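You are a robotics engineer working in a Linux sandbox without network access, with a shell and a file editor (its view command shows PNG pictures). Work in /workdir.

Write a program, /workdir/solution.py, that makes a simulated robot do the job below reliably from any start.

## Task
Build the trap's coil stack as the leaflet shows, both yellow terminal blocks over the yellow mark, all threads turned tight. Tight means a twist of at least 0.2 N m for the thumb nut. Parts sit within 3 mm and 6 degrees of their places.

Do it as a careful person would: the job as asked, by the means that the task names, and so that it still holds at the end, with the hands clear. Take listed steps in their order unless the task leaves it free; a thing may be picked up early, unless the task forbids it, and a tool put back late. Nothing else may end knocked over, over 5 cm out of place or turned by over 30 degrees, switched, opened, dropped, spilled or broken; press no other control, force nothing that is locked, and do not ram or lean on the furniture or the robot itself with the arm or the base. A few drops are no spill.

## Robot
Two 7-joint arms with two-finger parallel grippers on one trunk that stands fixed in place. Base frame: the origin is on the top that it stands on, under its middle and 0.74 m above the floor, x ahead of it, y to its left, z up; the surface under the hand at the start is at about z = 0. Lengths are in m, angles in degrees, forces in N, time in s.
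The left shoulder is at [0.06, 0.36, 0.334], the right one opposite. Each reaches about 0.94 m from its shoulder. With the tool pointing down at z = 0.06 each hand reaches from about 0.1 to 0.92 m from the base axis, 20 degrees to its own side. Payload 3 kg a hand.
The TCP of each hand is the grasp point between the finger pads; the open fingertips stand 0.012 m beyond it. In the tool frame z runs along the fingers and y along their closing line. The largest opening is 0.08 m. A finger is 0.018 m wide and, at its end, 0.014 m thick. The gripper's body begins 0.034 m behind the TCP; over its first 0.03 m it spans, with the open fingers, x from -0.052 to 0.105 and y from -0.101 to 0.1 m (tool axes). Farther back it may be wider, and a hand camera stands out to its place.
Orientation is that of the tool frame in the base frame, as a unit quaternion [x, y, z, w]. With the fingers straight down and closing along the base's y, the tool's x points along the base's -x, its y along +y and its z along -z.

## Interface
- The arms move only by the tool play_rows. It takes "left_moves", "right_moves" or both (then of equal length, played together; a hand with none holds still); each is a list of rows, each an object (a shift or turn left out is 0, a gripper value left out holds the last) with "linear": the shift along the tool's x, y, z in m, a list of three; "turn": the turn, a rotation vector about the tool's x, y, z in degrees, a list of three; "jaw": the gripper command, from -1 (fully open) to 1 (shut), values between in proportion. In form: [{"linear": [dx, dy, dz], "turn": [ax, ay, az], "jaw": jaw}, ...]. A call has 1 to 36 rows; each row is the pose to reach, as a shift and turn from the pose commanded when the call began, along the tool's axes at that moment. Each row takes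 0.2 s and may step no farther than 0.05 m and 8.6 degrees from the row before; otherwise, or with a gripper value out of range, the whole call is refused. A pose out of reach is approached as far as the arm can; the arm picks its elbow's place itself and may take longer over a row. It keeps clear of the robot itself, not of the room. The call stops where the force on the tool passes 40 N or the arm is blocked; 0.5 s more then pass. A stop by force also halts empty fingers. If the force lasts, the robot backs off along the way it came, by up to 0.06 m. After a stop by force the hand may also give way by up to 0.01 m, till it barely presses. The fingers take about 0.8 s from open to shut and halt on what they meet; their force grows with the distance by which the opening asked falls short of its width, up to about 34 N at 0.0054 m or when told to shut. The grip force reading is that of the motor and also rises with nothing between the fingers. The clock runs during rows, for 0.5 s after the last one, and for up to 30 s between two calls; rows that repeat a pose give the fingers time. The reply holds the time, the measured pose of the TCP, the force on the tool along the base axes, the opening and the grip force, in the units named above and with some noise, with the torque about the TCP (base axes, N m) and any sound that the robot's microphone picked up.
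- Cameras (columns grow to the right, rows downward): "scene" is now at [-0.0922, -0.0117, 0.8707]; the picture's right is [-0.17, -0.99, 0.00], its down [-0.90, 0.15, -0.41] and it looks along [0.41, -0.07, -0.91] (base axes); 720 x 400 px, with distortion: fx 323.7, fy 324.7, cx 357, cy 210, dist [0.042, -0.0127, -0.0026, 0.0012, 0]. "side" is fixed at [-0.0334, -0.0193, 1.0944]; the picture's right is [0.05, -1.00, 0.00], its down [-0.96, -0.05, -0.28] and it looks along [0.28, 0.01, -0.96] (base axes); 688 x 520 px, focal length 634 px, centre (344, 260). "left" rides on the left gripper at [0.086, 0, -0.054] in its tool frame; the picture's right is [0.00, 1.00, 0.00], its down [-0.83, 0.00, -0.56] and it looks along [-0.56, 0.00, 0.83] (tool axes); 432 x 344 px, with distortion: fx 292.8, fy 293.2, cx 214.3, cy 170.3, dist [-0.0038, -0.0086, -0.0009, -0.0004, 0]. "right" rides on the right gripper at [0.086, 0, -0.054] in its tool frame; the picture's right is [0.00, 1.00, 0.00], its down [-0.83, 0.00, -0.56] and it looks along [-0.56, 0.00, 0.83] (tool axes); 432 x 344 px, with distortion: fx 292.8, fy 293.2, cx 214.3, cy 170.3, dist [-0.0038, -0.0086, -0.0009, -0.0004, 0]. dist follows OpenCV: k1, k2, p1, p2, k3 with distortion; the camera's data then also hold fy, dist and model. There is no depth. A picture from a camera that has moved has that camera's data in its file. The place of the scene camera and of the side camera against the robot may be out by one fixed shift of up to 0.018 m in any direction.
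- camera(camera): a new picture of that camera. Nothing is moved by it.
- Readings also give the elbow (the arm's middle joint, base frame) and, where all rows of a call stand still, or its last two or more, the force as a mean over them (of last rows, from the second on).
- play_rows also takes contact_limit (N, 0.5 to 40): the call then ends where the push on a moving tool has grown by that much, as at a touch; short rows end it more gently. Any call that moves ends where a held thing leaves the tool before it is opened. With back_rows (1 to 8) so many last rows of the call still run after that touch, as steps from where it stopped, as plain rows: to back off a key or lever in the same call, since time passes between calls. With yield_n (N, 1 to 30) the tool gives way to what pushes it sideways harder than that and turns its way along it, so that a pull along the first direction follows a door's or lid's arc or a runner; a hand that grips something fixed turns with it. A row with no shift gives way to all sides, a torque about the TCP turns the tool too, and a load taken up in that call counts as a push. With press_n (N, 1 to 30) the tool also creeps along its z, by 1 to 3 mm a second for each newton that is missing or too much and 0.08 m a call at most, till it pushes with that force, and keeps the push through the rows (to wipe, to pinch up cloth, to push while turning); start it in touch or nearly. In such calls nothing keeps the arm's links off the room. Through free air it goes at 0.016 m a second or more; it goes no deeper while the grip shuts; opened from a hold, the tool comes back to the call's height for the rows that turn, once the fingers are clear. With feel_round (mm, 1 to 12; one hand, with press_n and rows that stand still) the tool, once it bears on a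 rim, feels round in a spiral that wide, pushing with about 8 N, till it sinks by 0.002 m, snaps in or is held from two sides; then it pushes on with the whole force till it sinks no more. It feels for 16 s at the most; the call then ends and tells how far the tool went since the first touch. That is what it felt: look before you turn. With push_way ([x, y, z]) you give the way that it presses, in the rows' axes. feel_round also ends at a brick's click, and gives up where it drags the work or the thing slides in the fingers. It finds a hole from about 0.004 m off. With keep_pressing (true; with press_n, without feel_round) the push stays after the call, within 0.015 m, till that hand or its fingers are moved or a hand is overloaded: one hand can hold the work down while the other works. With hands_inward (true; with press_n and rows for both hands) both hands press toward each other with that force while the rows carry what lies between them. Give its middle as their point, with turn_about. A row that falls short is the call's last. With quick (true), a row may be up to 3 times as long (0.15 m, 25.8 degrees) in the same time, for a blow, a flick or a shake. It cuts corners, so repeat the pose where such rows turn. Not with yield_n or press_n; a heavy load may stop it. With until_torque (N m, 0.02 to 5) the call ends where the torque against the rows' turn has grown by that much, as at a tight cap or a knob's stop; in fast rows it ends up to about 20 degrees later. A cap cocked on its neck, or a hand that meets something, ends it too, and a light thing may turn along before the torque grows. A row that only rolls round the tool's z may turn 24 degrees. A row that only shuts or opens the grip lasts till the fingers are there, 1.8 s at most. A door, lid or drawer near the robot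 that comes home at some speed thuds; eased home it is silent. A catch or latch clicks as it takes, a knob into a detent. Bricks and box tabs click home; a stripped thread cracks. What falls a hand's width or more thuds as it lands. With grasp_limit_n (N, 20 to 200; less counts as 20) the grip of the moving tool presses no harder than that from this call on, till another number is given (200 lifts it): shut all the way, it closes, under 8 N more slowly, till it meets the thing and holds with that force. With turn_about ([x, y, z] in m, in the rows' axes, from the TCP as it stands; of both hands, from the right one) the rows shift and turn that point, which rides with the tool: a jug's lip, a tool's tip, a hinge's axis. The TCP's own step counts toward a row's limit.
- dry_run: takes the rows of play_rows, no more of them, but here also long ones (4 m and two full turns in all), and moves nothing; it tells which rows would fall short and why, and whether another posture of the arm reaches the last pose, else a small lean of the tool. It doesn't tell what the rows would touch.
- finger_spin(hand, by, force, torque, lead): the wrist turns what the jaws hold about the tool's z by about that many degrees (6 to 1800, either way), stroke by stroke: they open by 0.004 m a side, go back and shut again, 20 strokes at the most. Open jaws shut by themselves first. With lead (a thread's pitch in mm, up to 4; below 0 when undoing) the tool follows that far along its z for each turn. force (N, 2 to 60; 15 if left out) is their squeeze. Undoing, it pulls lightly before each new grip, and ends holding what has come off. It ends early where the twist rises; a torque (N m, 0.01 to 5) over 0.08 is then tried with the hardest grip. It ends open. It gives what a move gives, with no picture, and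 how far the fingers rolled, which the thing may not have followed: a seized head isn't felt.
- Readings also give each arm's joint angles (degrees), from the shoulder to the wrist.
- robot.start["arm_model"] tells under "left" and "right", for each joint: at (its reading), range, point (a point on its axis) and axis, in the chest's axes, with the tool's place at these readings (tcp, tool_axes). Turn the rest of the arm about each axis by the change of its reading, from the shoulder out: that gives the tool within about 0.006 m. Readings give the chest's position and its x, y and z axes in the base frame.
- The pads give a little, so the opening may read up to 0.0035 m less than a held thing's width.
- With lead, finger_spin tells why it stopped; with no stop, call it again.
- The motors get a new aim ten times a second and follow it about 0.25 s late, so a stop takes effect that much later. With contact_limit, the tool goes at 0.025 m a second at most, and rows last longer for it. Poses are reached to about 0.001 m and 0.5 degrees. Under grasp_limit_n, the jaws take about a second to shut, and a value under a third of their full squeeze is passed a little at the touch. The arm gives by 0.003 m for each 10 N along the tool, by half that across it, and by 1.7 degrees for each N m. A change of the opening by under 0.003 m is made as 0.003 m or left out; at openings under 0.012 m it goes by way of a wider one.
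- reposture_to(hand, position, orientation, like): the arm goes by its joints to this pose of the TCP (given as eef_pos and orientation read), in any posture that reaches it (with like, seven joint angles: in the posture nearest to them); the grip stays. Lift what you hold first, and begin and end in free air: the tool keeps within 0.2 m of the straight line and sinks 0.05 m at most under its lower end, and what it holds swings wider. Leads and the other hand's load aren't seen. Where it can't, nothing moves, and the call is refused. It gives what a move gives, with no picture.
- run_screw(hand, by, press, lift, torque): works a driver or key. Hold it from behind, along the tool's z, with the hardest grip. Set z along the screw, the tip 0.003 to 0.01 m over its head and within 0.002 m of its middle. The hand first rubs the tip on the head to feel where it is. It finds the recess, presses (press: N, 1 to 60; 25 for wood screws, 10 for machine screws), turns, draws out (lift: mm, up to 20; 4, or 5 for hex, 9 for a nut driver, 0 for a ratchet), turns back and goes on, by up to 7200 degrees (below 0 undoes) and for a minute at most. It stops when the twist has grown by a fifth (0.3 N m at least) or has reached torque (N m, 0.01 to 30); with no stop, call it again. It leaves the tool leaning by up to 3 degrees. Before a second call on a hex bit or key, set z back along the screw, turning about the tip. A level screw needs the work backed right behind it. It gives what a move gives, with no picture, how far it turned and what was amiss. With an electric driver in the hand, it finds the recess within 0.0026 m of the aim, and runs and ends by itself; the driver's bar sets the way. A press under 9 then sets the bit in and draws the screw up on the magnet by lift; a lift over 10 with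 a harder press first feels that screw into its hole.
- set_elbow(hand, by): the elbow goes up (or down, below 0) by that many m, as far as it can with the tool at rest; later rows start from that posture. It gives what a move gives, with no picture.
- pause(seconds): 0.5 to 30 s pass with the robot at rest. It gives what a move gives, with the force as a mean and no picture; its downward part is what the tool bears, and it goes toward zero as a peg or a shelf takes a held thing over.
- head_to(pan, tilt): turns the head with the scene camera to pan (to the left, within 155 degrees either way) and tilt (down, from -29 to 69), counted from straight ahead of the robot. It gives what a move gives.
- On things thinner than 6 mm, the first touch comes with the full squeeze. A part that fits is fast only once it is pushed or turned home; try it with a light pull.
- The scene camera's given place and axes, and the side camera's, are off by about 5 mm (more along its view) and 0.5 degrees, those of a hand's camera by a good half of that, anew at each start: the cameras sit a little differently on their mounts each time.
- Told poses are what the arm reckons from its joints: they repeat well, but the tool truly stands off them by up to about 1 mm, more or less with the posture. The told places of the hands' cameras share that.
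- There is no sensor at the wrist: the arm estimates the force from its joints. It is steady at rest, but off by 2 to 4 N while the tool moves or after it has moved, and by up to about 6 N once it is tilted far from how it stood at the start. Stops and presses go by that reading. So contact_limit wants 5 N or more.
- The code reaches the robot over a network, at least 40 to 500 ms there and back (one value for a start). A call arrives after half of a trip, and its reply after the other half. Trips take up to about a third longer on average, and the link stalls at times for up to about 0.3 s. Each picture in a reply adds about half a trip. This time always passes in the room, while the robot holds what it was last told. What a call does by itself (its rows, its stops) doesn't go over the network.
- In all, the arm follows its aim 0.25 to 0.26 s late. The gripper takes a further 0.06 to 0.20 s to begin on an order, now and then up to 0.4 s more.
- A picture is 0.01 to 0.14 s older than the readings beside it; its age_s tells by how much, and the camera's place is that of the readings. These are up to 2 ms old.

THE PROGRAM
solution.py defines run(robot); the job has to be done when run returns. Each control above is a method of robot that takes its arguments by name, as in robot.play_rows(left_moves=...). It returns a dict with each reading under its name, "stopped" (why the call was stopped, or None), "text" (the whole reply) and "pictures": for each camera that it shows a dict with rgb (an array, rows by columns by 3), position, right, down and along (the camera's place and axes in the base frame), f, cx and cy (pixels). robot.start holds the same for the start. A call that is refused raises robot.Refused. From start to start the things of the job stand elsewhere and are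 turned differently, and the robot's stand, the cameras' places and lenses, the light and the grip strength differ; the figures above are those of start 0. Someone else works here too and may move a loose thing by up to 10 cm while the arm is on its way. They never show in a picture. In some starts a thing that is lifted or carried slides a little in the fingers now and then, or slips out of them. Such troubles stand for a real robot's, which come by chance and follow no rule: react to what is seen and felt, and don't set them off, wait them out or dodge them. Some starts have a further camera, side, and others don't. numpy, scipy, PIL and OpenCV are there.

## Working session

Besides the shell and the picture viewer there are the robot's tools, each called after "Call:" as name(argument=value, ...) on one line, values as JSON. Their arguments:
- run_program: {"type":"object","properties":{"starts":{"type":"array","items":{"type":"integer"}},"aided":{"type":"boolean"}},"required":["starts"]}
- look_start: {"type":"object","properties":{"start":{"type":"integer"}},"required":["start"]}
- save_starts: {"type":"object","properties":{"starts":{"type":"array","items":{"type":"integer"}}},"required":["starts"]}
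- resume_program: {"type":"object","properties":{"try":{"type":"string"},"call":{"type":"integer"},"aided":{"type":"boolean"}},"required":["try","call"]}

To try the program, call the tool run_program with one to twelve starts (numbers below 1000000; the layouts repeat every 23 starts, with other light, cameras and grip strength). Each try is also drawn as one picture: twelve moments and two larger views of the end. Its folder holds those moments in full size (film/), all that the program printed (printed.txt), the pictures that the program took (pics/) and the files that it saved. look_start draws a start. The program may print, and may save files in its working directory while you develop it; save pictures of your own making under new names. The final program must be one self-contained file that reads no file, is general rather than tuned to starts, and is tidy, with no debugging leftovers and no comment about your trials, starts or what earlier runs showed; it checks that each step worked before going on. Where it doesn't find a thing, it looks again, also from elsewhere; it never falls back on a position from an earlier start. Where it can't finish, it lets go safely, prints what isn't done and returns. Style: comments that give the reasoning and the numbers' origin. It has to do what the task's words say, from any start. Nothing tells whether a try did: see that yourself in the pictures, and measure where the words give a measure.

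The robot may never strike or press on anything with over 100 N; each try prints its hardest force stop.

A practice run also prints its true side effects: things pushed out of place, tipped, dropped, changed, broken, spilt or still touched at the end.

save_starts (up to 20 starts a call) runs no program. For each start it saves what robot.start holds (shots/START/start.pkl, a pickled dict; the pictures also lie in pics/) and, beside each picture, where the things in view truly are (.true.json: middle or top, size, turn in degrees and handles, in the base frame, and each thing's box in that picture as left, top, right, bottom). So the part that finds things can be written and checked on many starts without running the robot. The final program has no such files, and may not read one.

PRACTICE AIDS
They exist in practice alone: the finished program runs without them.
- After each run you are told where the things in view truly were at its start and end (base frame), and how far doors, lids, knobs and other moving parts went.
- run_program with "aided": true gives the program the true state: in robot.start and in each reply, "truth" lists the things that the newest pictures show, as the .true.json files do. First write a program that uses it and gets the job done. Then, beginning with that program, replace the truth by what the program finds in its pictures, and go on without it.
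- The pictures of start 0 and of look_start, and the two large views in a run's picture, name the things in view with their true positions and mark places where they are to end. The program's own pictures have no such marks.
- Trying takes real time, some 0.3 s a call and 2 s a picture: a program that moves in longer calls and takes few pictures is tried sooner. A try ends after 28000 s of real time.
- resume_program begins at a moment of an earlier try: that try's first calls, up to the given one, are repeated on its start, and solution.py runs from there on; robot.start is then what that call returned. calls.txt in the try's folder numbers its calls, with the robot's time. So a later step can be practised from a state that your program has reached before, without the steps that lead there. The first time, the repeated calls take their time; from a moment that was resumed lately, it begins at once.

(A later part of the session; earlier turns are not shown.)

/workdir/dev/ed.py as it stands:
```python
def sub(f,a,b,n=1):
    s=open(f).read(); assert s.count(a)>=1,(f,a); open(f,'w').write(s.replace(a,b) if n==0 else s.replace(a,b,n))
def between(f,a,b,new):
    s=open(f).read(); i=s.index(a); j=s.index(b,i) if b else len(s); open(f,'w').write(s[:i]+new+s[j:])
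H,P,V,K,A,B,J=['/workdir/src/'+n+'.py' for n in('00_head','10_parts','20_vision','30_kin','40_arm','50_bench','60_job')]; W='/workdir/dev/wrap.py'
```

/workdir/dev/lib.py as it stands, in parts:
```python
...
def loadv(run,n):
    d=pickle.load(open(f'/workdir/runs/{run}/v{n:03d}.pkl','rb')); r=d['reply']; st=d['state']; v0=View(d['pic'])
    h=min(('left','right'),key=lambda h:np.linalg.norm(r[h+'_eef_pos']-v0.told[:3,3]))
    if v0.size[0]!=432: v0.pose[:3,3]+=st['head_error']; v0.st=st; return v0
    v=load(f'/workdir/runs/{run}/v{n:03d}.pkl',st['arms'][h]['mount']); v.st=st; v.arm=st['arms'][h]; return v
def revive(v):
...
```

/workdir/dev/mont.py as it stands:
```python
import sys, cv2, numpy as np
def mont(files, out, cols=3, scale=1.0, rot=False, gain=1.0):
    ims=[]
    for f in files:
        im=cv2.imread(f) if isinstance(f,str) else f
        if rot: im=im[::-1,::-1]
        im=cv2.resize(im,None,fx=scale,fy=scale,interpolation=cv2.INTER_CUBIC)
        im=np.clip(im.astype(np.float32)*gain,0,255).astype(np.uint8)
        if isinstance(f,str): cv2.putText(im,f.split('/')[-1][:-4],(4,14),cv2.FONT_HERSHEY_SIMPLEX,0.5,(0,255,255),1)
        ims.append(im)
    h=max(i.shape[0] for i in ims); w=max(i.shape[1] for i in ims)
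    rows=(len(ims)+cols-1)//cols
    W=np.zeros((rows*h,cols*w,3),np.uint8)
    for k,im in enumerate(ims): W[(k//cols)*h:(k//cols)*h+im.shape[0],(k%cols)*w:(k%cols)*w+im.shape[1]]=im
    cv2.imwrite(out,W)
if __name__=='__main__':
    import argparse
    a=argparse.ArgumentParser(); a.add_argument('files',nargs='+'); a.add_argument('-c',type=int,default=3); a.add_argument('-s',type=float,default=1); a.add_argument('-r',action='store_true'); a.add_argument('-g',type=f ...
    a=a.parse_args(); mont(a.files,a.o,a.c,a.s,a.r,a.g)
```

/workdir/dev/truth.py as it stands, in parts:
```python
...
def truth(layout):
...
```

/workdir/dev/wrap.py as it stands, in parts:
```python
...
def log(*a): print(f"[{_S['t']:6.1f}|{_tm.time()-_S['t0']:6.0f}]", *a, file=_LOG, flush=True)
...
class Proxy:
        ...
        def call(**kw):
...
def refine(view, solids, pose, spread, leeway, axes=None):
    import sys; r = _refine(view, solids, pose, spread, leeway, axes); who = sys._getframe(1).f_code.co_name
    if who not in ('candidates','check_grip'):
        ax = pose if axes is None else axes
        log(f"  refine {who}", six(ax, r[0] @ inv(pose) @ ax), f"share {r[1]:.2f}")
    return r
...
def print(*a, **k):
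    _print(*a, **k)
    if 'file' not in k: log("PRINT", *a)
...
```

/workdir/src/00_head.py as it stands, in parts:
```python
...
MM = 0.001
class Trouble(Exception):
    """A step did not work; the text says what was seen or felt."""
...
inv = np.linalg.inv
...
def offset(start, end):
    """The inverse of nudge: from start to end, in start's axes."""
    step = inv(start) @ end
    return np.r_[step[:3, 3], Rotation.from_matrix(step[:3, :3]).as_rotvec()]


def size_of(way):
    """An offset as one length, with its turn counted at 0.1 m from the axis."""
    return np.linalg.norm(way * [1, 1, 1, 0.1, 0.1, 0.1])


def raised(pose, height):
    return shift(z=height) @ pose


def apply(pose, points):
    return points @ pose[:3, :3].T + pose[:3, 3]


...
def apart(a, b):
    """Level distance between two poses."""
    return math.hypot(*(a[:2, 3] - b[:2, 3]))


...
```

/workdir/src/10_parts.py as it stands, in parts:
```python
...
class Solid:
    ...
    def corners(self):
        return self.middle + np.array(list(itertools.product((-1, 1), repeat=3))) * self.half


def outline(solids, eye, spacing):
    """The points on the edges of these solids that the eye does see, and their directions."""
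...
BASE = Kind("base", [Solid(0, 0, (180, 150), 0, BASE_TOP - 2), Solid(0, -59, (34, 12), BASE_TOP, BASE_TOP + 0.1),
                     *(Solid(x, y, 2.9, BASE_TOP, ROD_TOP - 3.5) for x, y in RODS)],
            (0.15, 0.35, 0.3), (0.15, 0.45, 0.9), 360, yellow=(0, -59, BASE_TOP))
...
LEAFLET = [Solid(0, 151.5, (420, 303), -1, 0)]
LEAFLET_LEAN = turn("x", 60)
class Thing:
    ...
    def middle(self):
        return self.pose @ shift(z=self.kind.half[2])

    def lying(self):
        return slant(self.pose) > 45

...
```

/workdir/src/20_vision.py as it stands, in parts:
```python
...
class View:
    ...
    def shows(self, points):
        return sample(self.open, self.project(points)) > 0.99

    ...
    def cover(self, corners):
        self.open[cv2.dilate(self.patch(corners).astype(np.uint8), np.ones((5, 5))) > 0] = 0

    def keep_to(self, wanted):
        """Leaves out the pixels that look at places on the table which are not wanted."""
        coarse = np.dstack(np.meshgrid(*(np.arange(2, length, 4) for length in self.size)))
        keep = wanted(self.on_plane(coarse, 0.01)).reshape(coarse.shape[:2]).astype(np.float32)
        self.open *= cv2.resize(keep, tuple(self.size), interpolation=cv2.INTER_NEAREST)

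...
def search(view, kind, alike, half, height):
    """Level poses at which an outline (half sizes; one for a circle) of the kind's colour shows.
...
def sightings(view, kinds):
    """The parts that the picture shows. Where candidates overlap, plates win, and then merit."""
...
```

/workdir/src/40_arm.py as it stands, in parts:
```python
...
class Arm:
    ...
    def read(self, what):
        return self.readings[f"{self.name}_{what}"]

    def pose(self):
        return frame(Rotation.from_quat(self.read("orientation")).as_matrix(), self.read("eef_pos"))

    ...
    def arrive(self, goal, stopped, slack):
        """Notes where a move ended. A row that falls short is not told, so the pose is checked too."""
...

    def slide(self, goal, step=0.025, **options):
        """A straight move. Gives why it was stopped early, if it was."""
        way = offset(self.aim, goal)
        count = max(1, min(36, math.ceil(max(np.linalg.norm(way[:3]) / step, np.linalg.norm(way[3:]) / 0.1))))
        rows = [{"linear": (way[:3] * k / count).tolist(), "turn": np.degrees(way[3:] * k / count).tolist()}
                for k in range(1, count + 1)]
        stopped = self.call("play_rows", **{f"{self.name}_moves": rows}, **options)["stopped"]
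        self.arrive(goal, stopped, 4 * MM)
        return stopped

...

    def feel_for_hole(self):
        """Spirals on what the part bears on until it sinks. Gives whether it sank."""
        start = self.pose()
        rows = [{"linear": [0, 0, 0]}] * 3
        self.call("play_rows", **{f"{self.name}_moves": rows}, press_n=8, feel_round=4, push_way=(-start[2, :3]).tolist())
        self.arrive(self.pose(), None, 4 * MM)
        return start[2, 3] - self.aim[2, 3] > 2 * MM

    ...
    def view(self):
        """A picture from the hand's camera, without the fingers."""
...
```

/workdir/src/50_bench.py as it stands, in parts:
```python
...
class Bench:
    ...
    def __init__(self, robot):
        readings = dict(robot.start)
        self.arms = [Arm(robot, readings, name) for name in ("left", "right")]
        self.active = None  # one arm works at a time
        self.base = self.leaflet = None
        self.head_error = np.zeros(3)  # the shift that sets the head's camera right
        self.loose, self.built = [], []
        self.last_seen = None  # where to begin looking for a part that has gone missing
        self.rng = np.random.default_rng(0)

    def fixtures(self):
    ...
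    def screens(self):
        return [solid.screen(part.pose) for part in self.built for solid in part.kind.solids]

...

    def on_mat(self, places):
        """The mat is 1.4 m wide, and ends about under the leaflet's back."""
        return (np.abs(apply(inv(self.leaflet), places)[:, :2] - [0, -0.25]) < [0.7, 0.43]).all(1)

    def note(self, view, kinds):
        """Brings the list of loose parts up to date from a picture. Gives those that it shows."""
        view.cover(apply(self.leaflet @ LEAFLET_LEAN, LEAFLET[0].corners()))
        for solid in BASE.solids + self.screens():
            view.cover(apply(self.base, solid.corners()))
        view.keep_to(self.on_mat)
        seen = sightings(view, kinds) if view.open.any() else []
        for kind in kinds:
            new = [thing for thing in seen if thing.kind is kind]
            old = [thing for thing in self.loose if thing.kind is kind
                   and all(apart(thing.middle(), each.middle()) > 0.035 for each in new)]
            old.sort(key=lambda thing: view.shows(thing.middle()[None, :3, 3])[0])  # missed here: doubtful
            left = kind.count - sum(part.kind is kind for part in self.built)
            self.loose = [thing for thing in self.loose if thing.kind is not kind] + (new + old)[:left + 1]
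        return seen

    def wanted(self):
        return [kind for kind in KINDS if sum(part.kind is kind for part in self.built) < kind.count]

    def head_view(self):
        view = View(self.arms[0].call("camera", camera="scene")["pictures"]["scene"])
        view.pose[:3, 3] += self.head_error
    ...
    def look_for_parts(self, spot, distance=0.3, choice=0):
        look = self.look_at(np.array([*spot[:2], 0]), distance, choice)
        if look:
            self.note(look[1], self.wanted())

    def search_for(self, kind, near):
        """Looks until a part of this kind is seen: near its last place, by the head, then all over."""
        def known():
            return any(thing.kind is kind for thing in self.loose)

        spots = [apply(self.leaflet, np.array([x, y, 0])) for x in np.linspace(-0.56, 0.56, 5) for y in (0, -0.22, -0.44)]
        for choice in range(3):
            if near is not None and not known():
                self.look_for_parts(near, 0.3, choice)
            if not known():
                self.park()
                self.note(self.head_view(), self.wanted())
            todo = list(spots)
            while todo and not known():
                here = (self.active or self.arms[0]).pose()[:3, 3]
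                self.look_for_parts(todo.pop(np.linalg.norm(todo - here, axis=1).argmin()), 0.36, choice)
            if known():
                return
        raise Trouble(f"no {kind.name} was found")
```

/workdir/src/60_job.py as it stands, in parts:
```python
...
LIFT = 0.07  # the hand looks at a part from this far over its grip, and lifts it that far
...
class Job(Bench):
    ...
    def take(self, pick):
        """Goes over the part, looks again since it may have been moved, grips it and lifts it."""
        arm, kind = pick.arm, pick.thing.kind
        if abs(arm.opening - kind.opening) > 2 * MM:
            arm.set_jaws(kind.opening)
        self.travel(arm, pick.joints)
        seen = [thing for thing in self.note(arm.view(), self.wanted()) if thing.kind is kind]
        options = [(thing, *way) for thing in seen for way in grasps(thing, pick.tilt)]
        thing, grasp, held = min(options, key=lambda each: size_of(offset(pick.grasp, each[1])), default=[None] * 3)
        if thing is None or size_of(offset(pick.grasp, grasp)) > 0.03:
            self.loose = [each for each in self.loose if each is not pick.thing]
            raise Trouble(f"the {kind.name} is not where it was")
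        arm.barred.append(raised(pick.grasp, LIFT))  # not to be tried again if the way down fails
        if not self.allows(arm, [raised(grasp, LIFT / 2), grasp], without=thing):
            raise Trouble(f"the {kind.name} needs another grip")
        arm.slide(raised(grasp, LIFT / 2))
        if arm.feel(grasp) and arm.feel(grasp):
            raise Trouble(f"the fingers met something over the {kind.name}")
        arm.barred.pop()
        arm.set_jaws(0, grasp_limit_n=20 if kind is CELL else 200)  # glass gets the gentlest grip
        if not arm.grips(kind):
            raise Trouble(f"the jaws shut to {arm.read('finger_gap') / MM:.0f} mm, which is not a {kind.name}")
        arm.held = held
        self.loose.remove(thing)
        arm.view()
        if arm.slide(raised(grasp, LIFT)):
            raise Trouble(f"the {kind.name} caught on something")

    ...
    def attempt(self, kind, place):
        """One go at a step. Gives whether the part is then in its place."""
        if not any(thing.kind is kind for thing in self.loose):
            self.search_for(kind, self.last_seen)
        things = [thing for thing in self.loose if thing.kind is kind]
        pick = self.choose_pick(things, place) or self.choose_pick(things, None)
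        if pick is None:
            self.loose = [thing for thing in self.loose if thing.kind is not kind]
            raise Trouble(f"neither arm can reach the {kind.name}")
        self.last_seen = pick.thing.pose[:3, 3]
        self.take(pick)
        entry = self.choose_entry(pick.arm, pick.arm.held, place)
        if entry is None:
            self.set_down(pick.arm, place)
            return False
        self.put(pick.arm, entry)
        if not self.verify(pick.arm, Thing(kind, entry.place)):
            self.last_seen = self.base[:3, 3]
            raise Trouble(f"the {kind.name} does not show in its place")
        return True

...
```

View /tmp/m.png

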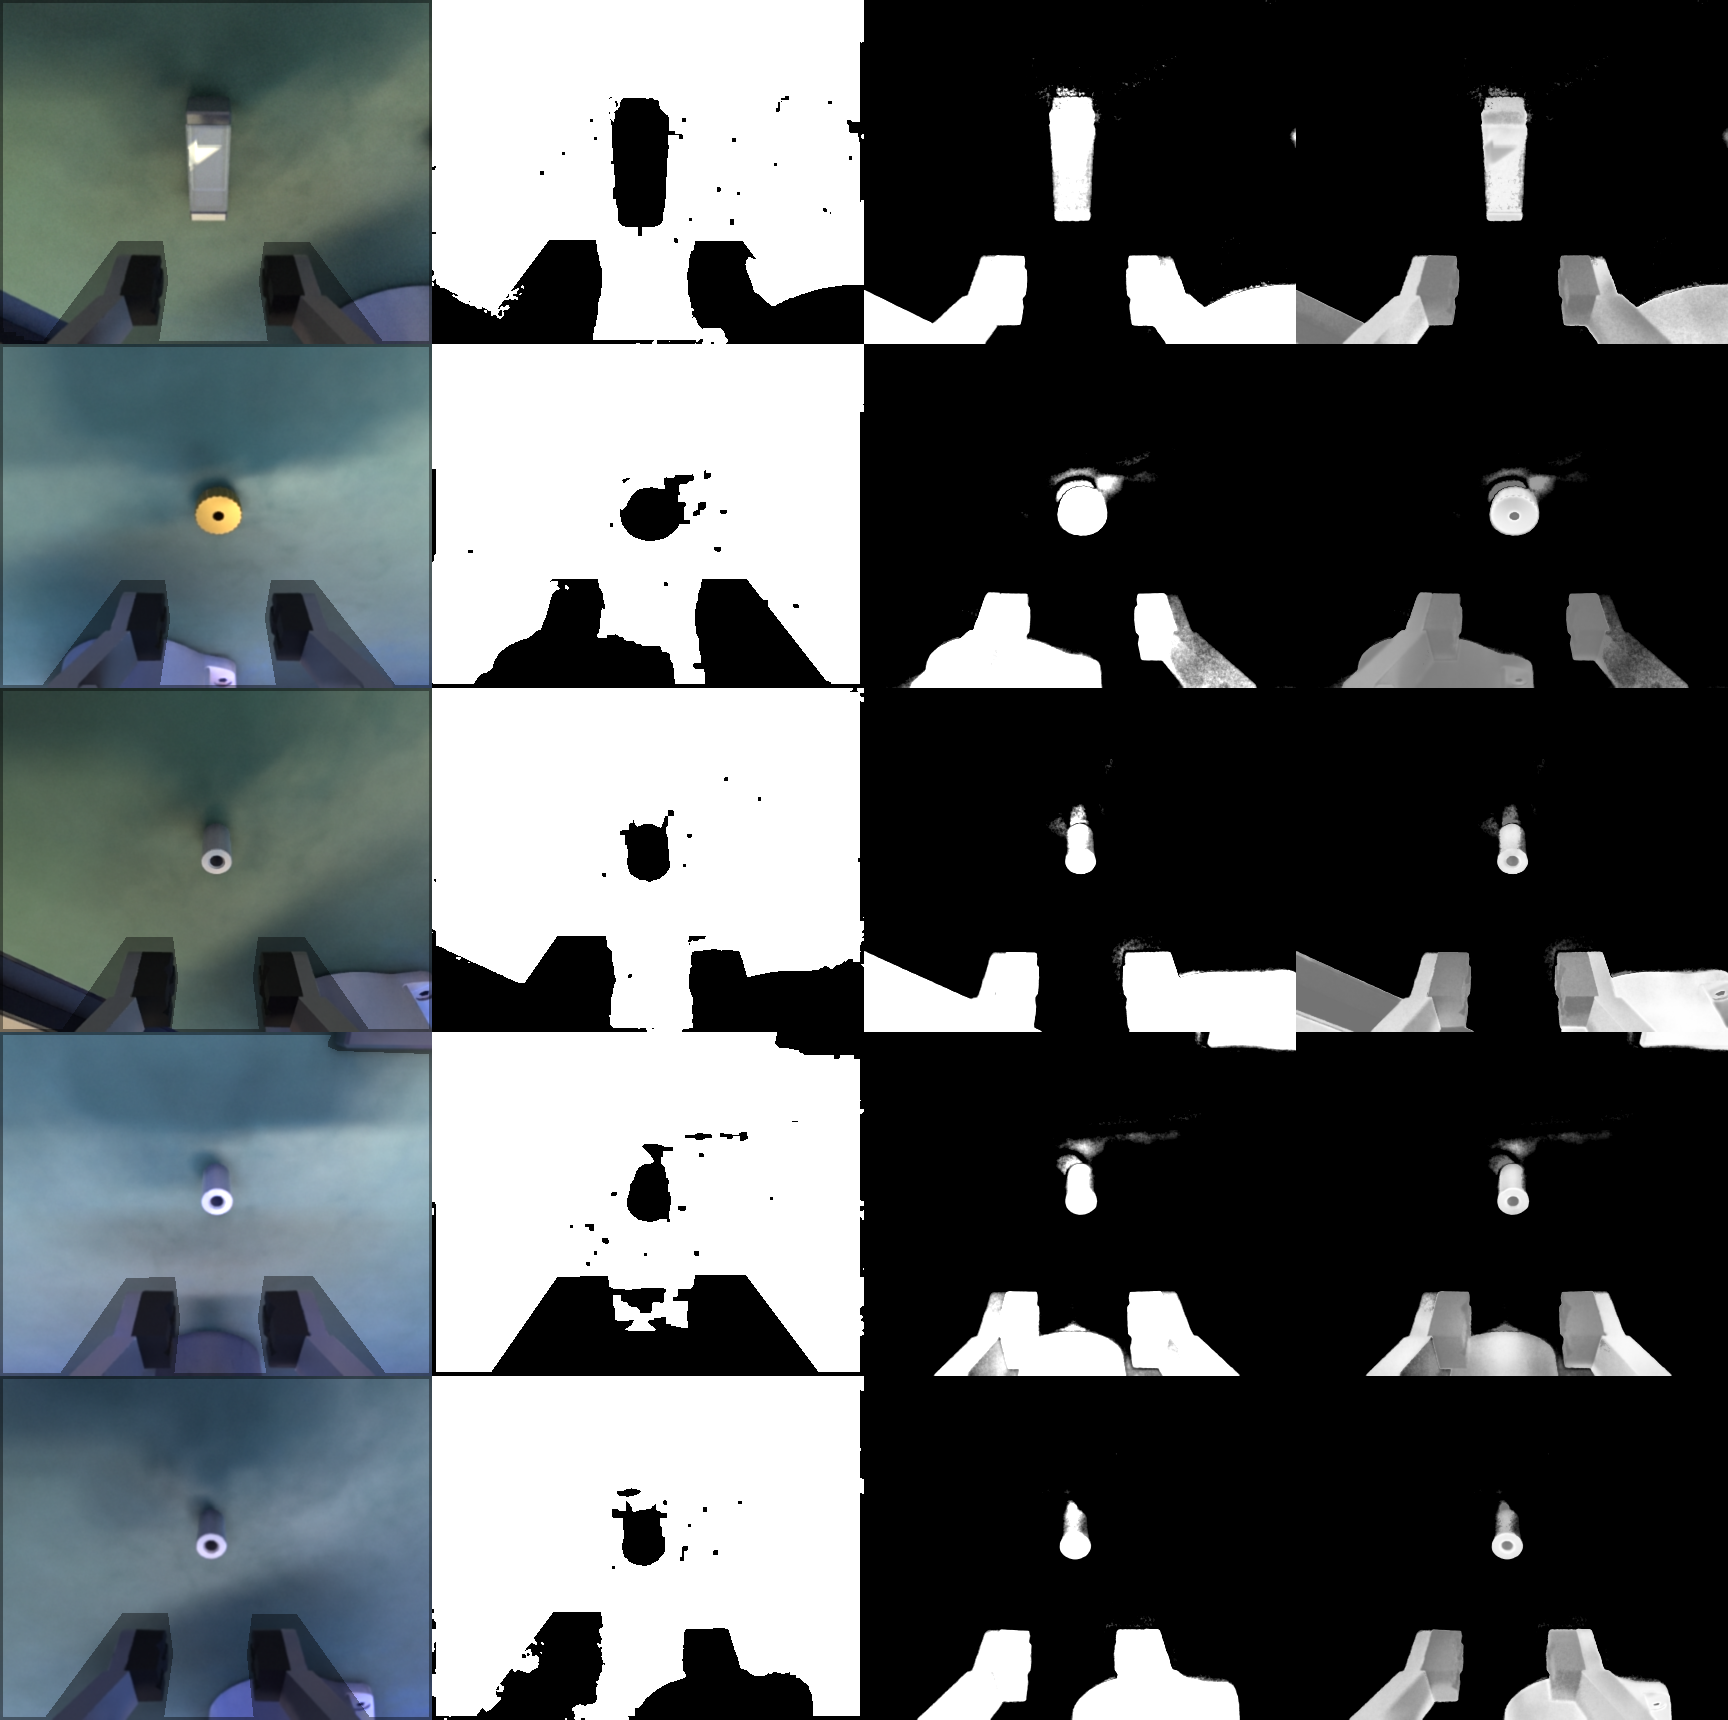

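```bash
cd /workdir/dev && cat truth.py t_sight.py; cat > t_regr.py <<'EOF'
from lib import *
import re
# replays every logged note() and reports what is missed or is false, against the layout's truth
bad=[]; merits=collections.defaultdict(list); t0=time.time()
for d in sorted(sum((glob.glob(f'/workdir/runs/{r}*') for r in sys.argv[1:]),[])):
    if not os.path.isdir(d): continue
    run=os.path.basename(d); lay=int(run.split('start')[1])%23; L=open(d+'/log.txt').read().split('\n'); T=truth(lay)
    cnt=collections.Counter(); done=[]
    for a,b in zip(L,L[1:]):
        m=re.search(r'#(\d+) camera (\w+)',a)
        if not(m and 'note' in b): continue
        n=int(m[1]); v=loadv(run,n); j=revive(v)
        if any(np.abs(v.pose-p).max()<.003 for p in done): continue
        done.append(v.pose.copy())
        old=list(j.loose); seen=j.note(v,j.wanted())
        for t in seen:
            ok=any(k==t.kind.name and np.hypot(*(p[:2]-t.middle()[:2,3]))<.015 for k,p in T)
            if ok: merits[t.kind.name,'near' if v.pose[2,3]<.22 else 'far'].append(t.merit)
            else: print(run,n,'extra',t.kind.name,'L'*t.lying(),t.middle()[:2,3],round(t.merit,2))
        for t in old:
            if v.shows(apply(t.pose,t.kind.corners)).all() and np.linalg.norm(v.pose[:2,3]-t.pose[:2,3])<v.pose[2,3]*1.0 and not any(s.kind is t.kind and apart(s.middle(),t.middle())<.02 for s in seen) and any(k==t.kind.name and np.hypot(*(p[:2]-t.middle()[:2,3]))<.015 for k,p in T):
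                print(run,n,'MISSED',t.kind.name,t.pose[:2,3],'camz',round(v.pose[2,3],2))
for k,m in sorted(merits.items()): print(k,len(m),np.percentile(m,[0,10,50,100]).round(2))
print(time.time()-t0)
EOF
grep -n "note\|PRINT\|choose_pick" ../runs/013_start1/log.txt | cut -c1-260 | head -30
```

```text
import json,glob,numpy as np
def truth(layout):
    out=[]
    for d in glob.glob('/workdir/shots/*'):
        if int(d.split('/')[-1])%23!=layout%23: continue
        for f in glob.glob(d+'/pics/*.true.json'):
            for th in json.load(open(f))['things']:
                if not any(o['name']==th['name'] and np.linalg.norm(np.subtract(o['centre'],th['centre']))<.01 for o in out): out.append(th)
    return out
exec(open('/workdir/dev/lib.py').read())
B=pickle.load(open('/workdir/dev/bases.pkl','rb'))
part=int(sys.argv[1]); cams=sys.argv[2].split(',')
import collections; stat=collections.Counter(); merits=collections.defaultdict(list)
def views():
  for s in sorted(int(d.split('/')[-1]) for d in glob.glob('/workdir/shots/*')):
    st=pickle.load(open(f'/workdir/shots/{s}/start.pkl','rb'))
    for h in cams:
        v=View(st['pictures'][h])
        if h!='scene':
          tool=frame(Rotation.from_quat(st[h+'_orientation']).as_matrix(),st[h+'_eef_pos'])
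          for sd in (1,-1): v.cover(apply(tool,np.array([(x,sd*(.04+y),z) for x in(-.0105,.0105) for y,z in((0,.012),(.014,.012),(0,-.034),(.028,-.034))])))
        yield s,f'{s}{h}',v
tt=[]
for k,(s,name,v) in enumerate(views()):
    if k%2!=part: continue
    T=truth(s); lf=[t for t in T if t['name']=='leaflet'][0]; F=level(*lf['centre'][:2],0,lf['yaw'])@shift(y=-.0965)
    v.cover(apply(F@LEAFLET_LEAN,LEAFLET[0].corners())); base=B[s%23]
    if 'scene' in name: base=sightings(v,[BASE])[0].pose
    v.cover(apply(base,np.vstack([x.corners() for x in BASE.solids])))
    v.keep_to(lambda P:(np.abs(apply(inv(F),P)[:,:2]-[0,-.22])<[.72,.41]).all(1))
    if v.open.mean()<.05: continue
    exp=[t for t in T if t['name'] in [k.name for k in KINDS] and v.shows(np.array([t['centre']])).all()]
    t0=time.time(); found=sightings(v,KINDS); tt.append(time.time()-t0); out=[]
    for x in found:
        m=[t for t in T if t['name']==x.kind.name and np.hypot(*(x.middle()[:2,3]-t['centre'][:2]))<.025 and not x.lying()]
        if m:
            if m[0] in exp: exp.remove(m[0])
            stat[x.kind.name,'ok']+=1; merits[x.kind.name].append(x.merit)
            if x.kind.period and abs(wrap(heading(x.pose)-m[0]['yaw'],x.kind.period))>5: out.append(('YAW',x.kind.name))
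        else:
            near=min((np.hypot(*(x.middle()[:2,3]-t['centre'][:2]))-max(t['size'])/2,t['name']) for t in T if t['name']!='leaflet')
            out.append(('F',x.kind.name,'lying' if x.lying() else '',round(float(x.merit),2),near[1] if near[0]<.02 else str(x.pose[:2,3].round(2)))); stat[x.kind.name,'false']+=1
    for t in exp: out.append(('MISS',t['name'])); stat[t['name'],'miss']+=1
    if out: print(name,out)
print(np.mean(tt),max(tt),sorted(stat.items())); print({k:np.percentile(v,[0,20,50]).round(2) for k,v in merits.items()})
20:[  35.8|    48]   note (5.5s) cradle 152.6,53.8,73 m0.82; blue 498.7,-255.2,84 m0.61; red 377.1,255.9,-27 m0.60; clamp 170.2,-165.1,20 m0.59; cell 487.2,407.1,61 m0.63; sleeve 298.0,385.5,-0 m0.59; sleeve 275.2,320.1,0 m0.58; nut 172.4,-340.4,0 m0.51; sleev
21:[  35.8|    48]   choose_pick (0.2s) right red coil at [377.09 255.91] tilt 0 cost 1.20
24:[  44.8|    58]   note (2.5s) red 378.7,258.7,-27 m0.56; sleeve(L) 492.9,406.9,147 m0.34
45:[  65.3|    88]   choose_pick (0.1s) right cell cradle at [152.61  53.83] tilt 0 cost 1.11
51:[  69.9|    95]   note (1.2s) cradle 151.3,53.8,73 m0.55
72:[  88.5|   124] PRINT Trying again: neither arm can reach the glass cell.
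76:[  92.6|   133]   note (3.7s) clamp 170.5,-165.1,20 m0.62; blue 498.8,-255.1,84 m0.59; cell 487.4,406.8,60 m0.63; sleeve 275.3,320.2,-0 m0.58; sleeve 298.3,385.4,-0 m0.56; nut 172.4,-340.4,0 m0.50; sleeve 505.7,168.7,0 m0.46; nut 340.5,-304.4,0 m0.45; nut 3
77:[  92.6|   134] PRINT Trying again: neither arm can reach the glass cell.
79:[  92.6|   142]   note (4.6s) blue 498.9,-255.2,84 m0.61; clamp 170.3,-164.9,20 m0.60; cell 487.5,407.2,61 m0.63; sleeve 358.8,482.0,-0 m0.62; sleeve 275.2,319.9,0 m0.57; sleeve 297.4,385.4,-0 m0.55; nut 172.4,-340.4,0 m0.52; nut 381.9,-374.8,0 m0.48; nut 3
80:[  92.6|   143] PRINT Trying again: neither arm can reach the glass cell.
82:[  92.6|   152]   note (4.7s) blue 498.9,-255.3,84 m0.61; clamp 170.2,-165.1,20 m0.57; sleeve 358.6,482.0,0 m0.62; cell 487.4,407.1,61 m0.60; sleeve 275.2,319.9,0 m0.57; sleeve 297.8,385.5,0 m0.53; nut 172.4,-340.4,0 m0.50; nut 381.9,-374.8,0 m0.48; nut 340
83:[  92.6|   153] PRINT Trying again: neither arm can reach the glass cell.
85:[  92.6|   162]   note (5.0s) blue 498.8,-255.2,84 m0.61; clamp 170.3,-165.0,20 m0.59; sleeve 358.6,482.0,0 m0.62; cell 487.4,407.2,61 m0.60; sleeve 275.2,319.9,0 m0.56; sleeve 297.6,385.6,-0 m0.54; nut 172.3,-340.4,-0 m0.49; nut 381.8,-374.8,0 m0.48; nut 3
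86:[  92.6|   163] PRINT Trying again: neither arm can reach the glass cell.
88:[  92.6|   170]   note (4.0s) blue 498.8,-255.3,84 m0.62; clamp 170.2,-165.0,20 m0.56; sleeve 358.7,482.0,-0 m0.61; cell 487.4,407.2,61 m0.60; sleeve 275.2,320.0,-0 m0.57; sleeve 297.9,385.6,-0 m0.56; nut 172.4,-340.4,0 m0.50; nut 381.9,-374.8,0 m0.47; nut 
89:[  92.6|   171] PRINT Trying again: neither arm can reach the glass cell.
91:[  92.6|   179]   note (3.8s) blue 498.7,-255.2,84 m0.60; clamp 170.2,-165.0,20 m0.57; cell 487.4,407.0,61 m0.60; sleeve 275.2,320.0,0 m0.57; sleeve 358.8,481.7,0 m0.57; sleeve 297.6,385.5,-0 m0.51; nut 172.4,-340.4,0 m0.51; nut 381.8,-374.8,0 m0.47; nut 34
92:[  92.6|   179] PRINT Trying again: neither arm can reach the glass cell.
94:[  92.6|   187]   note (4.1s) blue 498.8,-255.3,84 m0.62; clamp 170.4,-164.9,20 m0.60; cell 487.3,407.0,61 m0.63; sleeve 358.7,481.9,-0 m0.61; sleeve 275.2,320.0,-0 m0.57; sleeve 297.6,385.6,-0 m0.54; nut 172.4,-340.4,0 m0.51; nut 381.8,-374.8,0 m0.48; nut 
95:[  92.6|   188] PRINT Trying again: neither arm can reach the glass cell.
97:[  92.6|   198]   note (5.2s) blue 498.7,-255.3,84 m0.60; clamp 170.3,-165.1,20 m0.56; cell 487.4,407.1,61 m0.63; sleeve 358.6,482.0,0 m0.62; sleeve 275.2,319.9,-0 m0.57; sleeve 297.7,385.6,-0 m0.53; nut 172.3,-340.4,-0 m0.50; nut 381.9,-374.8,0 m0.47; nut 
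98:[  92.6|   198] PRINT Trying again: neither arm can reach the glass cell.
100:[  92.6|   207]   note (5.3s) blue 498.8,-255.3,84 m0.61; clamp 170.2,-165.0,21 m0.59; cell 487.4,407.1,61 m0.63; sleeve 358.8,481.9,0 m0.59; sleeve 275.2,319.9,0 m0.58; sleeve 297.8,385.4,-0 m0.53; nut 172.5,-340.4,0 m0.52; nut 382.0,-374.8,0 m0.48; nut 3
101:[  92.6|   208] PRINT Trying again: neither arm can reach the glass cell.
103:[  92.6|   215]   note (3.8s) blue 498.8,-255.3,84 m0.61; clamp 170.4,-165.0,20 m0.58; cell 487.4,407.1,61 m0.63; sleeve 358.8,481.9,0 m0.60; sleeve 275.2,320.0,0 m0.57; sleeve 297.9,385.5,-0 m0.57; nut 172.4,-340.5,0 m0.50; nut 381.9,-374.8,0 m0.47; nut 3
104:[  92.6|   216] PRINT Trying again: neither arm can reach the glass cell.
106:[  92.6|   224]   note (4.3s) clamp 170.3,-165.0,20 m0.61; blue 498.7,-255.2,84 m0.61; cell 487.4,407.2,61 m0.63; sleeve 358.8,482.0,-0 m0.62; sleeve 275.2,320.0,-0 m0.57; sleeve 297.8,385.1,-0 m0.54; nut 172.5,-340.4,-0 m0.50; nut 381.9,-374.8,0 m0.47; nu
107:[  92.6|   224] PRINT Trying again: neither arm can reach the glass cell.
108:[  92.6|   224] PRINT Giving up: the glass cell could not be put on.
109:[  92.6|   224] PRINT Not put on: glass cell, spacer sleeve, spacer sleeve, spacer sleeve, spacer sleeve, blue coil, clamp plate, thumb nut, thumb nut, thumb nut, thumb nut.
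```

```bash
cd /workdir && grep -h "refine check_base" runs/013_*/log.txt | awk '{print $NF}' | sort -n | awk '{a[NR]=$1} END{print NR, a[1],a[2],a[3],a[5],a[int(NR/10)],a[int(NR/2)],a[NR]}'; grep -h "refine sits" runs/013_*/log.txt | awk '{print $NF}' | sort -n | awk '{a[NR]=$1} END{print NR, a[1],a[2],a[3],a[5],a[int(NR/10)],a[int(NR/2)],a[NR]}'
python - <<'EOF'
import sys; sys.path.insert(0,'/workdir/dev')
from truth import truth
for t in truth(4)[:30]: print({k:v for k,v in t.items() if k not in('box',)})
EOF
ls runs/013_start4 | grep -v pkl; grep -n -B3 -A3 "slipped" runs/01[23]_*/log.txt | cut -c1-230 | sed 's/runs\///; s/\/log.txt//' | grep -v genexpr | head -70
```

```text
71 0.37 0.57 0.65 0.68 0.78 0.87 0.99
35 0.60 0.74 0.75 0.77 0.75 0.83 0.96
{'name': 'red coil', 'centre': [0.141, -0.054, 0.011], 'size': [0.118, 0.096, 0.022], 'yaw': -81.0, 'tilt': 0, 'foot_top_z': [0.0, 0.022]}
{'name': 'blue coil', 'centre': [0.422, -0.293, 0.011], 'size': [0.118, 0.096, 0.022], 'yaw': -166.0, 'tilt': 0, 'foot_top_z': [0.0, 0.022]}
{'name': 'cell cradle', 'centre': [0.431, 0.172, 0.008], 'size': [0.118, 0.096, 0.016], 'yaw': -171.0, 'tilt': 0, 'foot_top_z': [0.0, 0.016]}
{'name': 'glass cell', 'centre': [0.558, 0.279, 0.011], 'size': [0.07, 0.022, 0.022], 'yaw': -158.0, 'tilt': 0, 'foot_top_z': [0.0, 0.022]}
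{'name': 'clamp plate', 'centre': [0.529, -0.484, 0.01], 'size': [0.118, 0.096, 0.019], 'yaw': -137.0, 'tilt': 0, 'foot_top_z': [0.0, 0.019]}
{'name': 'spacer sleeve', 'centre': [0.417, 0.084, 0.014], 'size': [0.016, 0.016, 0.028], 'yaw': 32.0, 'tilt': 0, 'foot_top_z': [0.0, 0.028]}
{'name': 'spacer sleeve', 'centre': [0.369, 0.36, 0.014], 'size': [0.016, 0.016, 0.028], 'yaw': 127.0, 'tilt': 0, 'foot_top_z': [0.0, 0.028]}
{'name': 'spacer sleeve', 'centre': [0.228, 0.366, 0.014], 'size': [0.016, 0.016, 0.028], 'yaw': -21.0, 'tilt': 0, 'foot_top_z': [0.0, 0.028]}
{'name': 'spacer sleeve', 'centre': [0.291, 0.091, 0.014], 'size': [0.016, 0.016, 0.028], 'yaw': -21.0, 'tilt': 0, 'foot_top_z': [0.0, 0.028]}
{'name': 'thumb nut', 'centre': [0.245, -0.211, 0.008], 'size': [0.026, 0.026, 0.015], 'yaw': 1.0, 'tilt': 0, 'foot_top_z': [0.0, 0.015]}
{'name': 'thumb nut', 'centre': [0.282, -0.453, 0.008], 'size': [0.026, 0.026, 0.015], 'yaw': -83.0, 'tilt': 0, 'foot_top_z': [0.0, 0.015]}
{'name': 'thumb nut', 'centre': [0.295, -0.199, 0.008], 'size': [0.026, 0.026, 0.015], 'yaw': 153.0, 'tilt': 0, 'foot_top_z': [0.0, 0.015]}
{'name': 'leaflet', 'centre': [0.64, -0.106, 0.133], 'size': [0.42, 0.193, 0.265], 'yaw': -88.0, 'tilt': 0, 'foot_top_z': [0.0, 0.265]}
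{'name': 'tape measure', 'centre': [0.69, -0.58, 0.033], 'size': [0.072, 0.032, 0.067], 'yaw': -70.0, 'tilt': 1, 'foot_top_z': [0.0, 0.067]}
{'name': 'ruler', 'centre': [0.7, 0.4, 0.002], 'size': [0.312, 0.034, 0.003], 'yaw': -86.0, 'tilt': 0, 'foot_top_z': [0.0, 0.003]}
calls.txt
film
film.png
log.txt
pics
printed.txt
solution.py
013_start19-77-[  97.3|   135]   choose_entry (0.0s) cost 1.91 turn 180 drop 0.0
013_start19-78-[  97.3|   135]   route (0.0s) 3 postures
013_start19-79-[  98.9|   138] #52 repost r  p=[428.  168.6 168.6] F=[0.9, -0.2, 0.2] gap=0.0/17.1 dq=0.1 q=[ 37.  29.  20. 105. -13.  48. -20.]  stopped: the held thing left the tool heard: thud
013_start19:80:[  98.9|   138] PRINT Trying again: the cell cradle slipped out of the fingers.
013_start19-81-[  99.9|   139] #53 play_r r  p=[428.  168.6 168.5] F=[0.9, -0.3, 0.2] gap=15.1/0.0   
013_start19-82-[ 101.3|   141] #54 repost r  p=[428.7 115.2 214. ] F=[0.2, 0.2, 0.0] gap=15.1/0.1 dq=1.0 q=[ 32.  18.  21. 114.  -9.  49. -32.]  
013_start19-83-[ 101.3|   142] #55 camera right
--
013_start2-31-[  57.9|    82]   route (0.0s) 3 postures
013_start2-32-[  61.6|    88] #24 repost r  p=[227.9 149.7 162.6] F=[1.1, -0.3, -3.5] gap=73.7/24.7 dq=3.5 q=[ 51.  15.  22. 126. -13.  45. -35.]  
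013_start2-33-[  63.1|    90] #25 repost r  p=[239.2 151.1 162.1] F=[-0.6, -2.4, -0.3] gap=33.1/0.2 dq=85.5 q=[ 59.  21.   2. 119.  -1.  39.  61.]  stopped: the held thing left the tool heard: thud
013_start2:34:[  63.1|    90] PRINT Trying again: the red coil slipped out of the fingers.
013_start2-35-[  64.9|    92] #26 repost r  p=[265.8 105.  213.9] F=[0.6, -0.9, 1.0] gap=0.0/18.3 dq=7.5 q=[ 50.   3.  16. 134.  -1.  43. -53.]  
013_start2-36-[  64.9|    93] #27 camera right
013_start2-37-[  64.9|    95]   note (2.0s) red 228.6,148.8,27 m0.39; sleeve 242.1,449.2,0 m0.63; sleeve 286.1,283.8,-0 m0.62
--
013_start3-73-[ 119.4|   167] #53 play_r r {'grasp_limit_n': 200} p=[429.6 123.3  18.2] F=[1.1, -0.1, 2.2] gap=31.0/37.9   
013_start3-74-[ 119.4|   168] #54 camera right
013_start3-75-[ 121.5|   170] #55 play_r r  p=[429.1 122.1  88.3] F=[1.2, 0.8, 0.2] gap=0.0/30.1   row 3: the held thing left the tool
013_start3:76:[ 121.5|   170] PRINT Trying again: the cell cradle slipped out of the fingers.
013_start3-77-[ 122.8|   172] #56 play_r r  p=[429.  121.9  88. ] F=[1.6, 1.0, 0.4] gap=15.1/0.1   
013_start3-78-[ 124.7|   174] #57 repost r  p=[429.8  69.9 213.8] F=[2.3, 0.3, -0.7] gap=15.1/0.0 dq=0.3 q=[ 36.  12.  14. 122.  -4.  46. -38.]  
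013_start3-79-[ 124.7|   175] #58 camera right
--
013_start3-90-[ 139.1|   195] #66 play_r r  p=[426.9 122.9  88.2] F=[1.7, -0.2, -1.2] gap=31.0/38.2   
013_start3-91-[ 139.1|   195]   choose_entry (0.0s) cost 2.57 turn 180 drop 0.0
013_start3-92-[ 141.2|   198] #67 repost r  p=[334.9  -8.4 154.2] F=[0.8, 1.4, 1.4] gap=0.0/29.1 dq=16.1 q=[ 20. -12.  30. 164.  14.  27. -53.]  stopped: the held thing left the tool
013_start3:93:[ 141.2|   198] PRINT Trying again: the cell cradle slipped out of the fingers.
013_start3-94-[ 142.5|   200] #68 play_r r  p=[334.9  -8.7 154.3] F=[0.7, 1.1, 1.1] gap=15.1/0.0   
013_start3-95-[ 144.7|   202] #69 repost r  p=[361.7 -54.  213.7] F=[-0.4, 1.4, 0.7] gap=15.1/0.1 dq=0.3 q=[ 33. -10.  13. 149.   3.  41. -77.]  
013_start3-96-[ 144.7|   203] #70 camera right
```

```bash
cd /workdir && cat > /tmp/e.py <<'EOF'
exec(open('/workdir/dev/ed.py').read())
between(B,'    def on_mat(self','    def wanted(self','''    def on_mat(self, places):
        """The mat is 1.4 m wide and ends about under the leaflet's back; the arms' feet stand on it."""
        feet = (places[:, 0] < 0.1) & (np.abs(np.abs(places[:, 1]) - 0.36) < 0.12)
        return (np.abs(apply(inv(self.leaflet), places)[:, :2] - [0, -0.25]) < [0.7, 0.43]).all(1) & ~feet

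    def note(self, view, kinds):
        """Brings the list of loose parts up to date from a picture. Gives those that it shows."""
        view.cover(apply(self.leaflet @ LEAFLET_LEAN, LEAFLET[0].corners() * [1.06, 1.04, 1]))
        for solid in BASE.solids + self.screens():
            view.cover(apply(self.base, solid.corners()))
        view.keep_to(self.on_mat)
        # A piece of a part that is half out of sight can pass for a smaller part.
        cut = [thing for thing in self.loose if not view.shows(apply(thing.pose, thing.kind.corners)).all()]
        seen = [thing for thing in (sightings(view, kinds) if view.open.any() else [])
                if not any(other.kind.radius > thing.kind.radius and other.holds(thing) for other in cut)]
        for kind in kinds:
            new = [thing for thing in seen if thing.kind is kind]
            old = [thing for thing in self.loose if thing.kind is kind and not any(each.holds(thing) for each in seen)
                   and all(apart(thing.middle(), each.middle()) > 0.035 for each in new)]
            old.sort(key=lambda thing: view.shows(thing.middle()[None, :3, 3])[0])  # missed here: doubtful
            left = kind.count - sum(part.kind is kind for part in self.built)
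            self.loose = [thing for thing in self.loose if thing.kind is not kind] + (new + old)[:left + 1]
        return seen

''')
sub(P,'''    def lying(self):''','''    def holds(self, other):
        """Whether the other's middle lies within this part's outline."""
        return (np.abs(offset(self.middle(), other.middle())[:2]) < self.kind.half[:2] + 2 * MM).all()

    def lying(self):''')
between(A,'    def slide(self','    def feel_for_hole','''    def slide(self, goal, step=0.025, ease=1.0, **options):
        """A straight move; with ease over 1 it slows toward its end. Gives why it was stopped, if it was."""
        way = offset(self.aim, goal)
        count = math.ceil(ease * max(np.linalg.norm(way[:3]) / step, np.linalg.norm(way[3:]) / 0.1))
        shares = 1 - np.linspace(1, 0, min(max(count, 1), 36) + 1)[1:] ** ease
        rows = [{"linear": (way[:3] * share).tolist(), "turn": np.degrees(way[3:] * share).tolist()} for share in shares]
        stopped = self.call("play_rows", **{f"{self.name}_moves": rows}, **options)["stopped"]
        self.arrive(goal, stopped, 4 * MM)
        return stopped

    def feel(self, goal, newtons=7):
        """A slow straight move that ends at a touch. Under 6 N the force's own error would stop it."""
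        return self.slide(goal, 0.005, 1.5, contact_limit=newtons)

''')
sub(J,'''        if thing is None or size_of(offset(pick.grasp, grasp)) > 0.03:
            self.loose = [each for each in self.loose if each is not pick.thing]
            raise Trouble(f"the {kind.name} is not where it was")
        arm.barred.append(raised(pick.grasp, LIFT))  # not to be tried again if the way down fails
''','''        arm.barred.append(raised(pick.grasp, LIFT))  # not to be tried again if it fails from here
        if thing is None or size_of(offset(pick.grasp, grasp)) > 0.03:
            self.loose = [each for each in self.loose if each is not pick.thing]
            raise Trouble(f"the {kind.name} is not where it was")
''')
sub(J,'''            self.loose = [thing for thing in self.loose if thing.kind is not kind]
            raise Trouble(f"neither arm''','''            # What is in the way may be only an old or false sighting, so all that is forgotten.
            self.loose = [each for each in self.loose if apart(each.pose, things[0].pose) > 0.1]
            self.last_seen = things[0].pose[:3, 3]
            for arm in self.arms:
                arm.barred.clear()
            raise Trouble(f"neither arm''')
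sub(J,"        arm.view()\n        if arm.slide(raised(grasp, LIFT)):","        if arm.slide(raised(grasp, LIFT)):")
sub(B,'''        for choice in range(3):
            if near is not None and not known():
                self.look_for_parts(near, 0.3, choice)
''','''        for choice in itertools.islice(self.sides, 3):
            if near is not None and not known():
                self.look_for_parts(near, 0.27, choice)
''')
sub(B,'''        self.rng = np.random.default_rng(0)
''','''        self.sides = itertools.count()  # each search looks from another side than the last
        self.rng = np.random.default_rng(0)
''')
sub(W,"if who not in ('candidates','check_grip'):","if who not in ('candidates','check_grip','<genexpr>','<listcomp>'):")
sub('/workdir/dev/t_regr.py',"T=truth(lay)","T=[(t['name'],np.array(t['centre'])) for t in truth(lay)]")
EOF
python /tmp/e.py; cd dev; (python t_regr.py 012_start 013_start0 013_start1 > /tmp/r1.txt 2>&1 &) ; python t_regr.py 013_start2 013_start3 013_start4 013_start8 ; sleep 60; cat /tmp/r1.txt
```

```text
013_start2 27 extra red coil  [0.229 0.149] 0.39
013_start3 34 extra red coil  [0.239 0.201] 0.5
013_start3 85 extra cell cradle  [0.338 0.016] 0.41
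013_start3 91 extra cell cradle  [0.338 0.016] 0.43
013_start3 96 extra cell cradle  [0.338 0.016] 0.43
013_start3 98 extra cell cradle  [0.338 0.016] 0.28
013_start3 107 extra cell cradle  [0.342 0.017] 0.23
013_start3 110 extra cell cradle  [0.336 0.016] 0.35
013_start3 112 extra cell cradle  [0.34  0.017] 0.24
013_start3 121 extra cell cradle  [0.336 0.016] 0.36
013_start3 126 extra cell cradle  [0.338 0.016] 0.43
013_start3 131 extra cell cradle  [0.338 0.016] 0.43
013_start3 136 extra cell cradle  [0.338 0.016] 0.45
013_start4 226 extra thumb nut  [ 0.233 -0.482] 0.62
013_start4 228 extra thumb nut  [ 0.233 -0.482] 0.76
013_start4 250 extra thumb nut  [ 0.233 -0.483] 0.56
013_start4 253 extra thumb nut  [ 0.234 -0.482] 0.54
013_start4 256 extra thumb nut  [ 0.233 -0.482] 0.54
013_start4 259 extra thumb nut  [ 0.234 -0.482] 0.54
013_start4 283 extra thumb nut  [ 0.234 -0.482] 0.52
013_start4 301 extra thumb nut  [ 0.234 -0.482] 0.53
013_start4 307 extra thumb nut  [ 0.234 -0.483] 0.54
013_start4 313 extra thumb nut  [ 0.234 -0.482] 0.54
013_start8 136 extra spacer sleeve L [0.11 0.31] 0.35
('blue coil', 'far') 2 [0.6  0.6  0.6  0.61]
('blue coil', 'near') 1 [0.66 0.66 0.66 0.66]
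('cell cradle', 'far') 1 [0.81 0.81 0.81 0.81]
('cell cradle', 'near') 4 [0.64 0.64 0.66 0.69]
('clamp plate', 'far') 6 [0.34 0.47 0.64 0.71]
('clamp plate', 'near') 1 [0.58 0.58 0.58 0.58]
('glass cell', 'far') 1 [0.7 0.7 0.7 0.7]
('glass cell', 'near') 2 [0.69 0.7  0.72 0.76]
('red coil', 'near') 4 [0.58 0.59 0.59 0.62]
('spacer sleeve', 'far') 40 [0.29 0.36 0.44 0.65]
('spacer sleeve', 'near') 23 [0.47 0.55 0.61 0.7 ]
('thumb nut', 'far') 12 [0.27 0.31 0.42 0.61]
('thumb nut', 'near') 7 [0.63 0.64 0.69 0.86]
52.26017355918884
012_start0 47 extra cell cradle  [0.486 0.155] 0.72
013_start0 83 extra spacer sleeve L [0.116 0.321] 0.24
013_start19 55 extra glass cell  [0.509 0.078] 0.32
013_start19 135 extra spacer sleeve  [0.401 0.48 ] 0.71
('blue coil', 'far') 2 [0.59 0.6  0.6  0.61]
('blue coil', 'near') 1 [0.67 0.67 0.67 0.67]
('cell cradle', 'far') 1 [0.75 0.75 0.75 0.75]
('cell cradle', 'near') 10 [0.61 0.63 0.67 0.77]
('clamp plate', 'far') 3 [0.45 0.48 0.61 0.62]
('clamp plate', 'near') 1 [0.56 0.56 0.56 0.56]
('glass cell', 'far') 7 [0.34 0.4  0.47 0.72]
('glass cell', 'near') 15 [0.56 0.6  0.64 0.8 ]
('red coil', 'near') 8 [0.56 0.57 0.6  0.63]
('spacer sleeve', 'far') 30 [0.31 0.35 0.44 0.62]
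('spacer sleeve', 'near') 45 [0.26 0.47 0.57 0.67]
('thumb nut', 'far') 11 [0.26 0.27 0.33 0.5 ]
('thumb nut', 'near') 22 [0.58 0.63 0.68 0.85]
59.169973373413086
```

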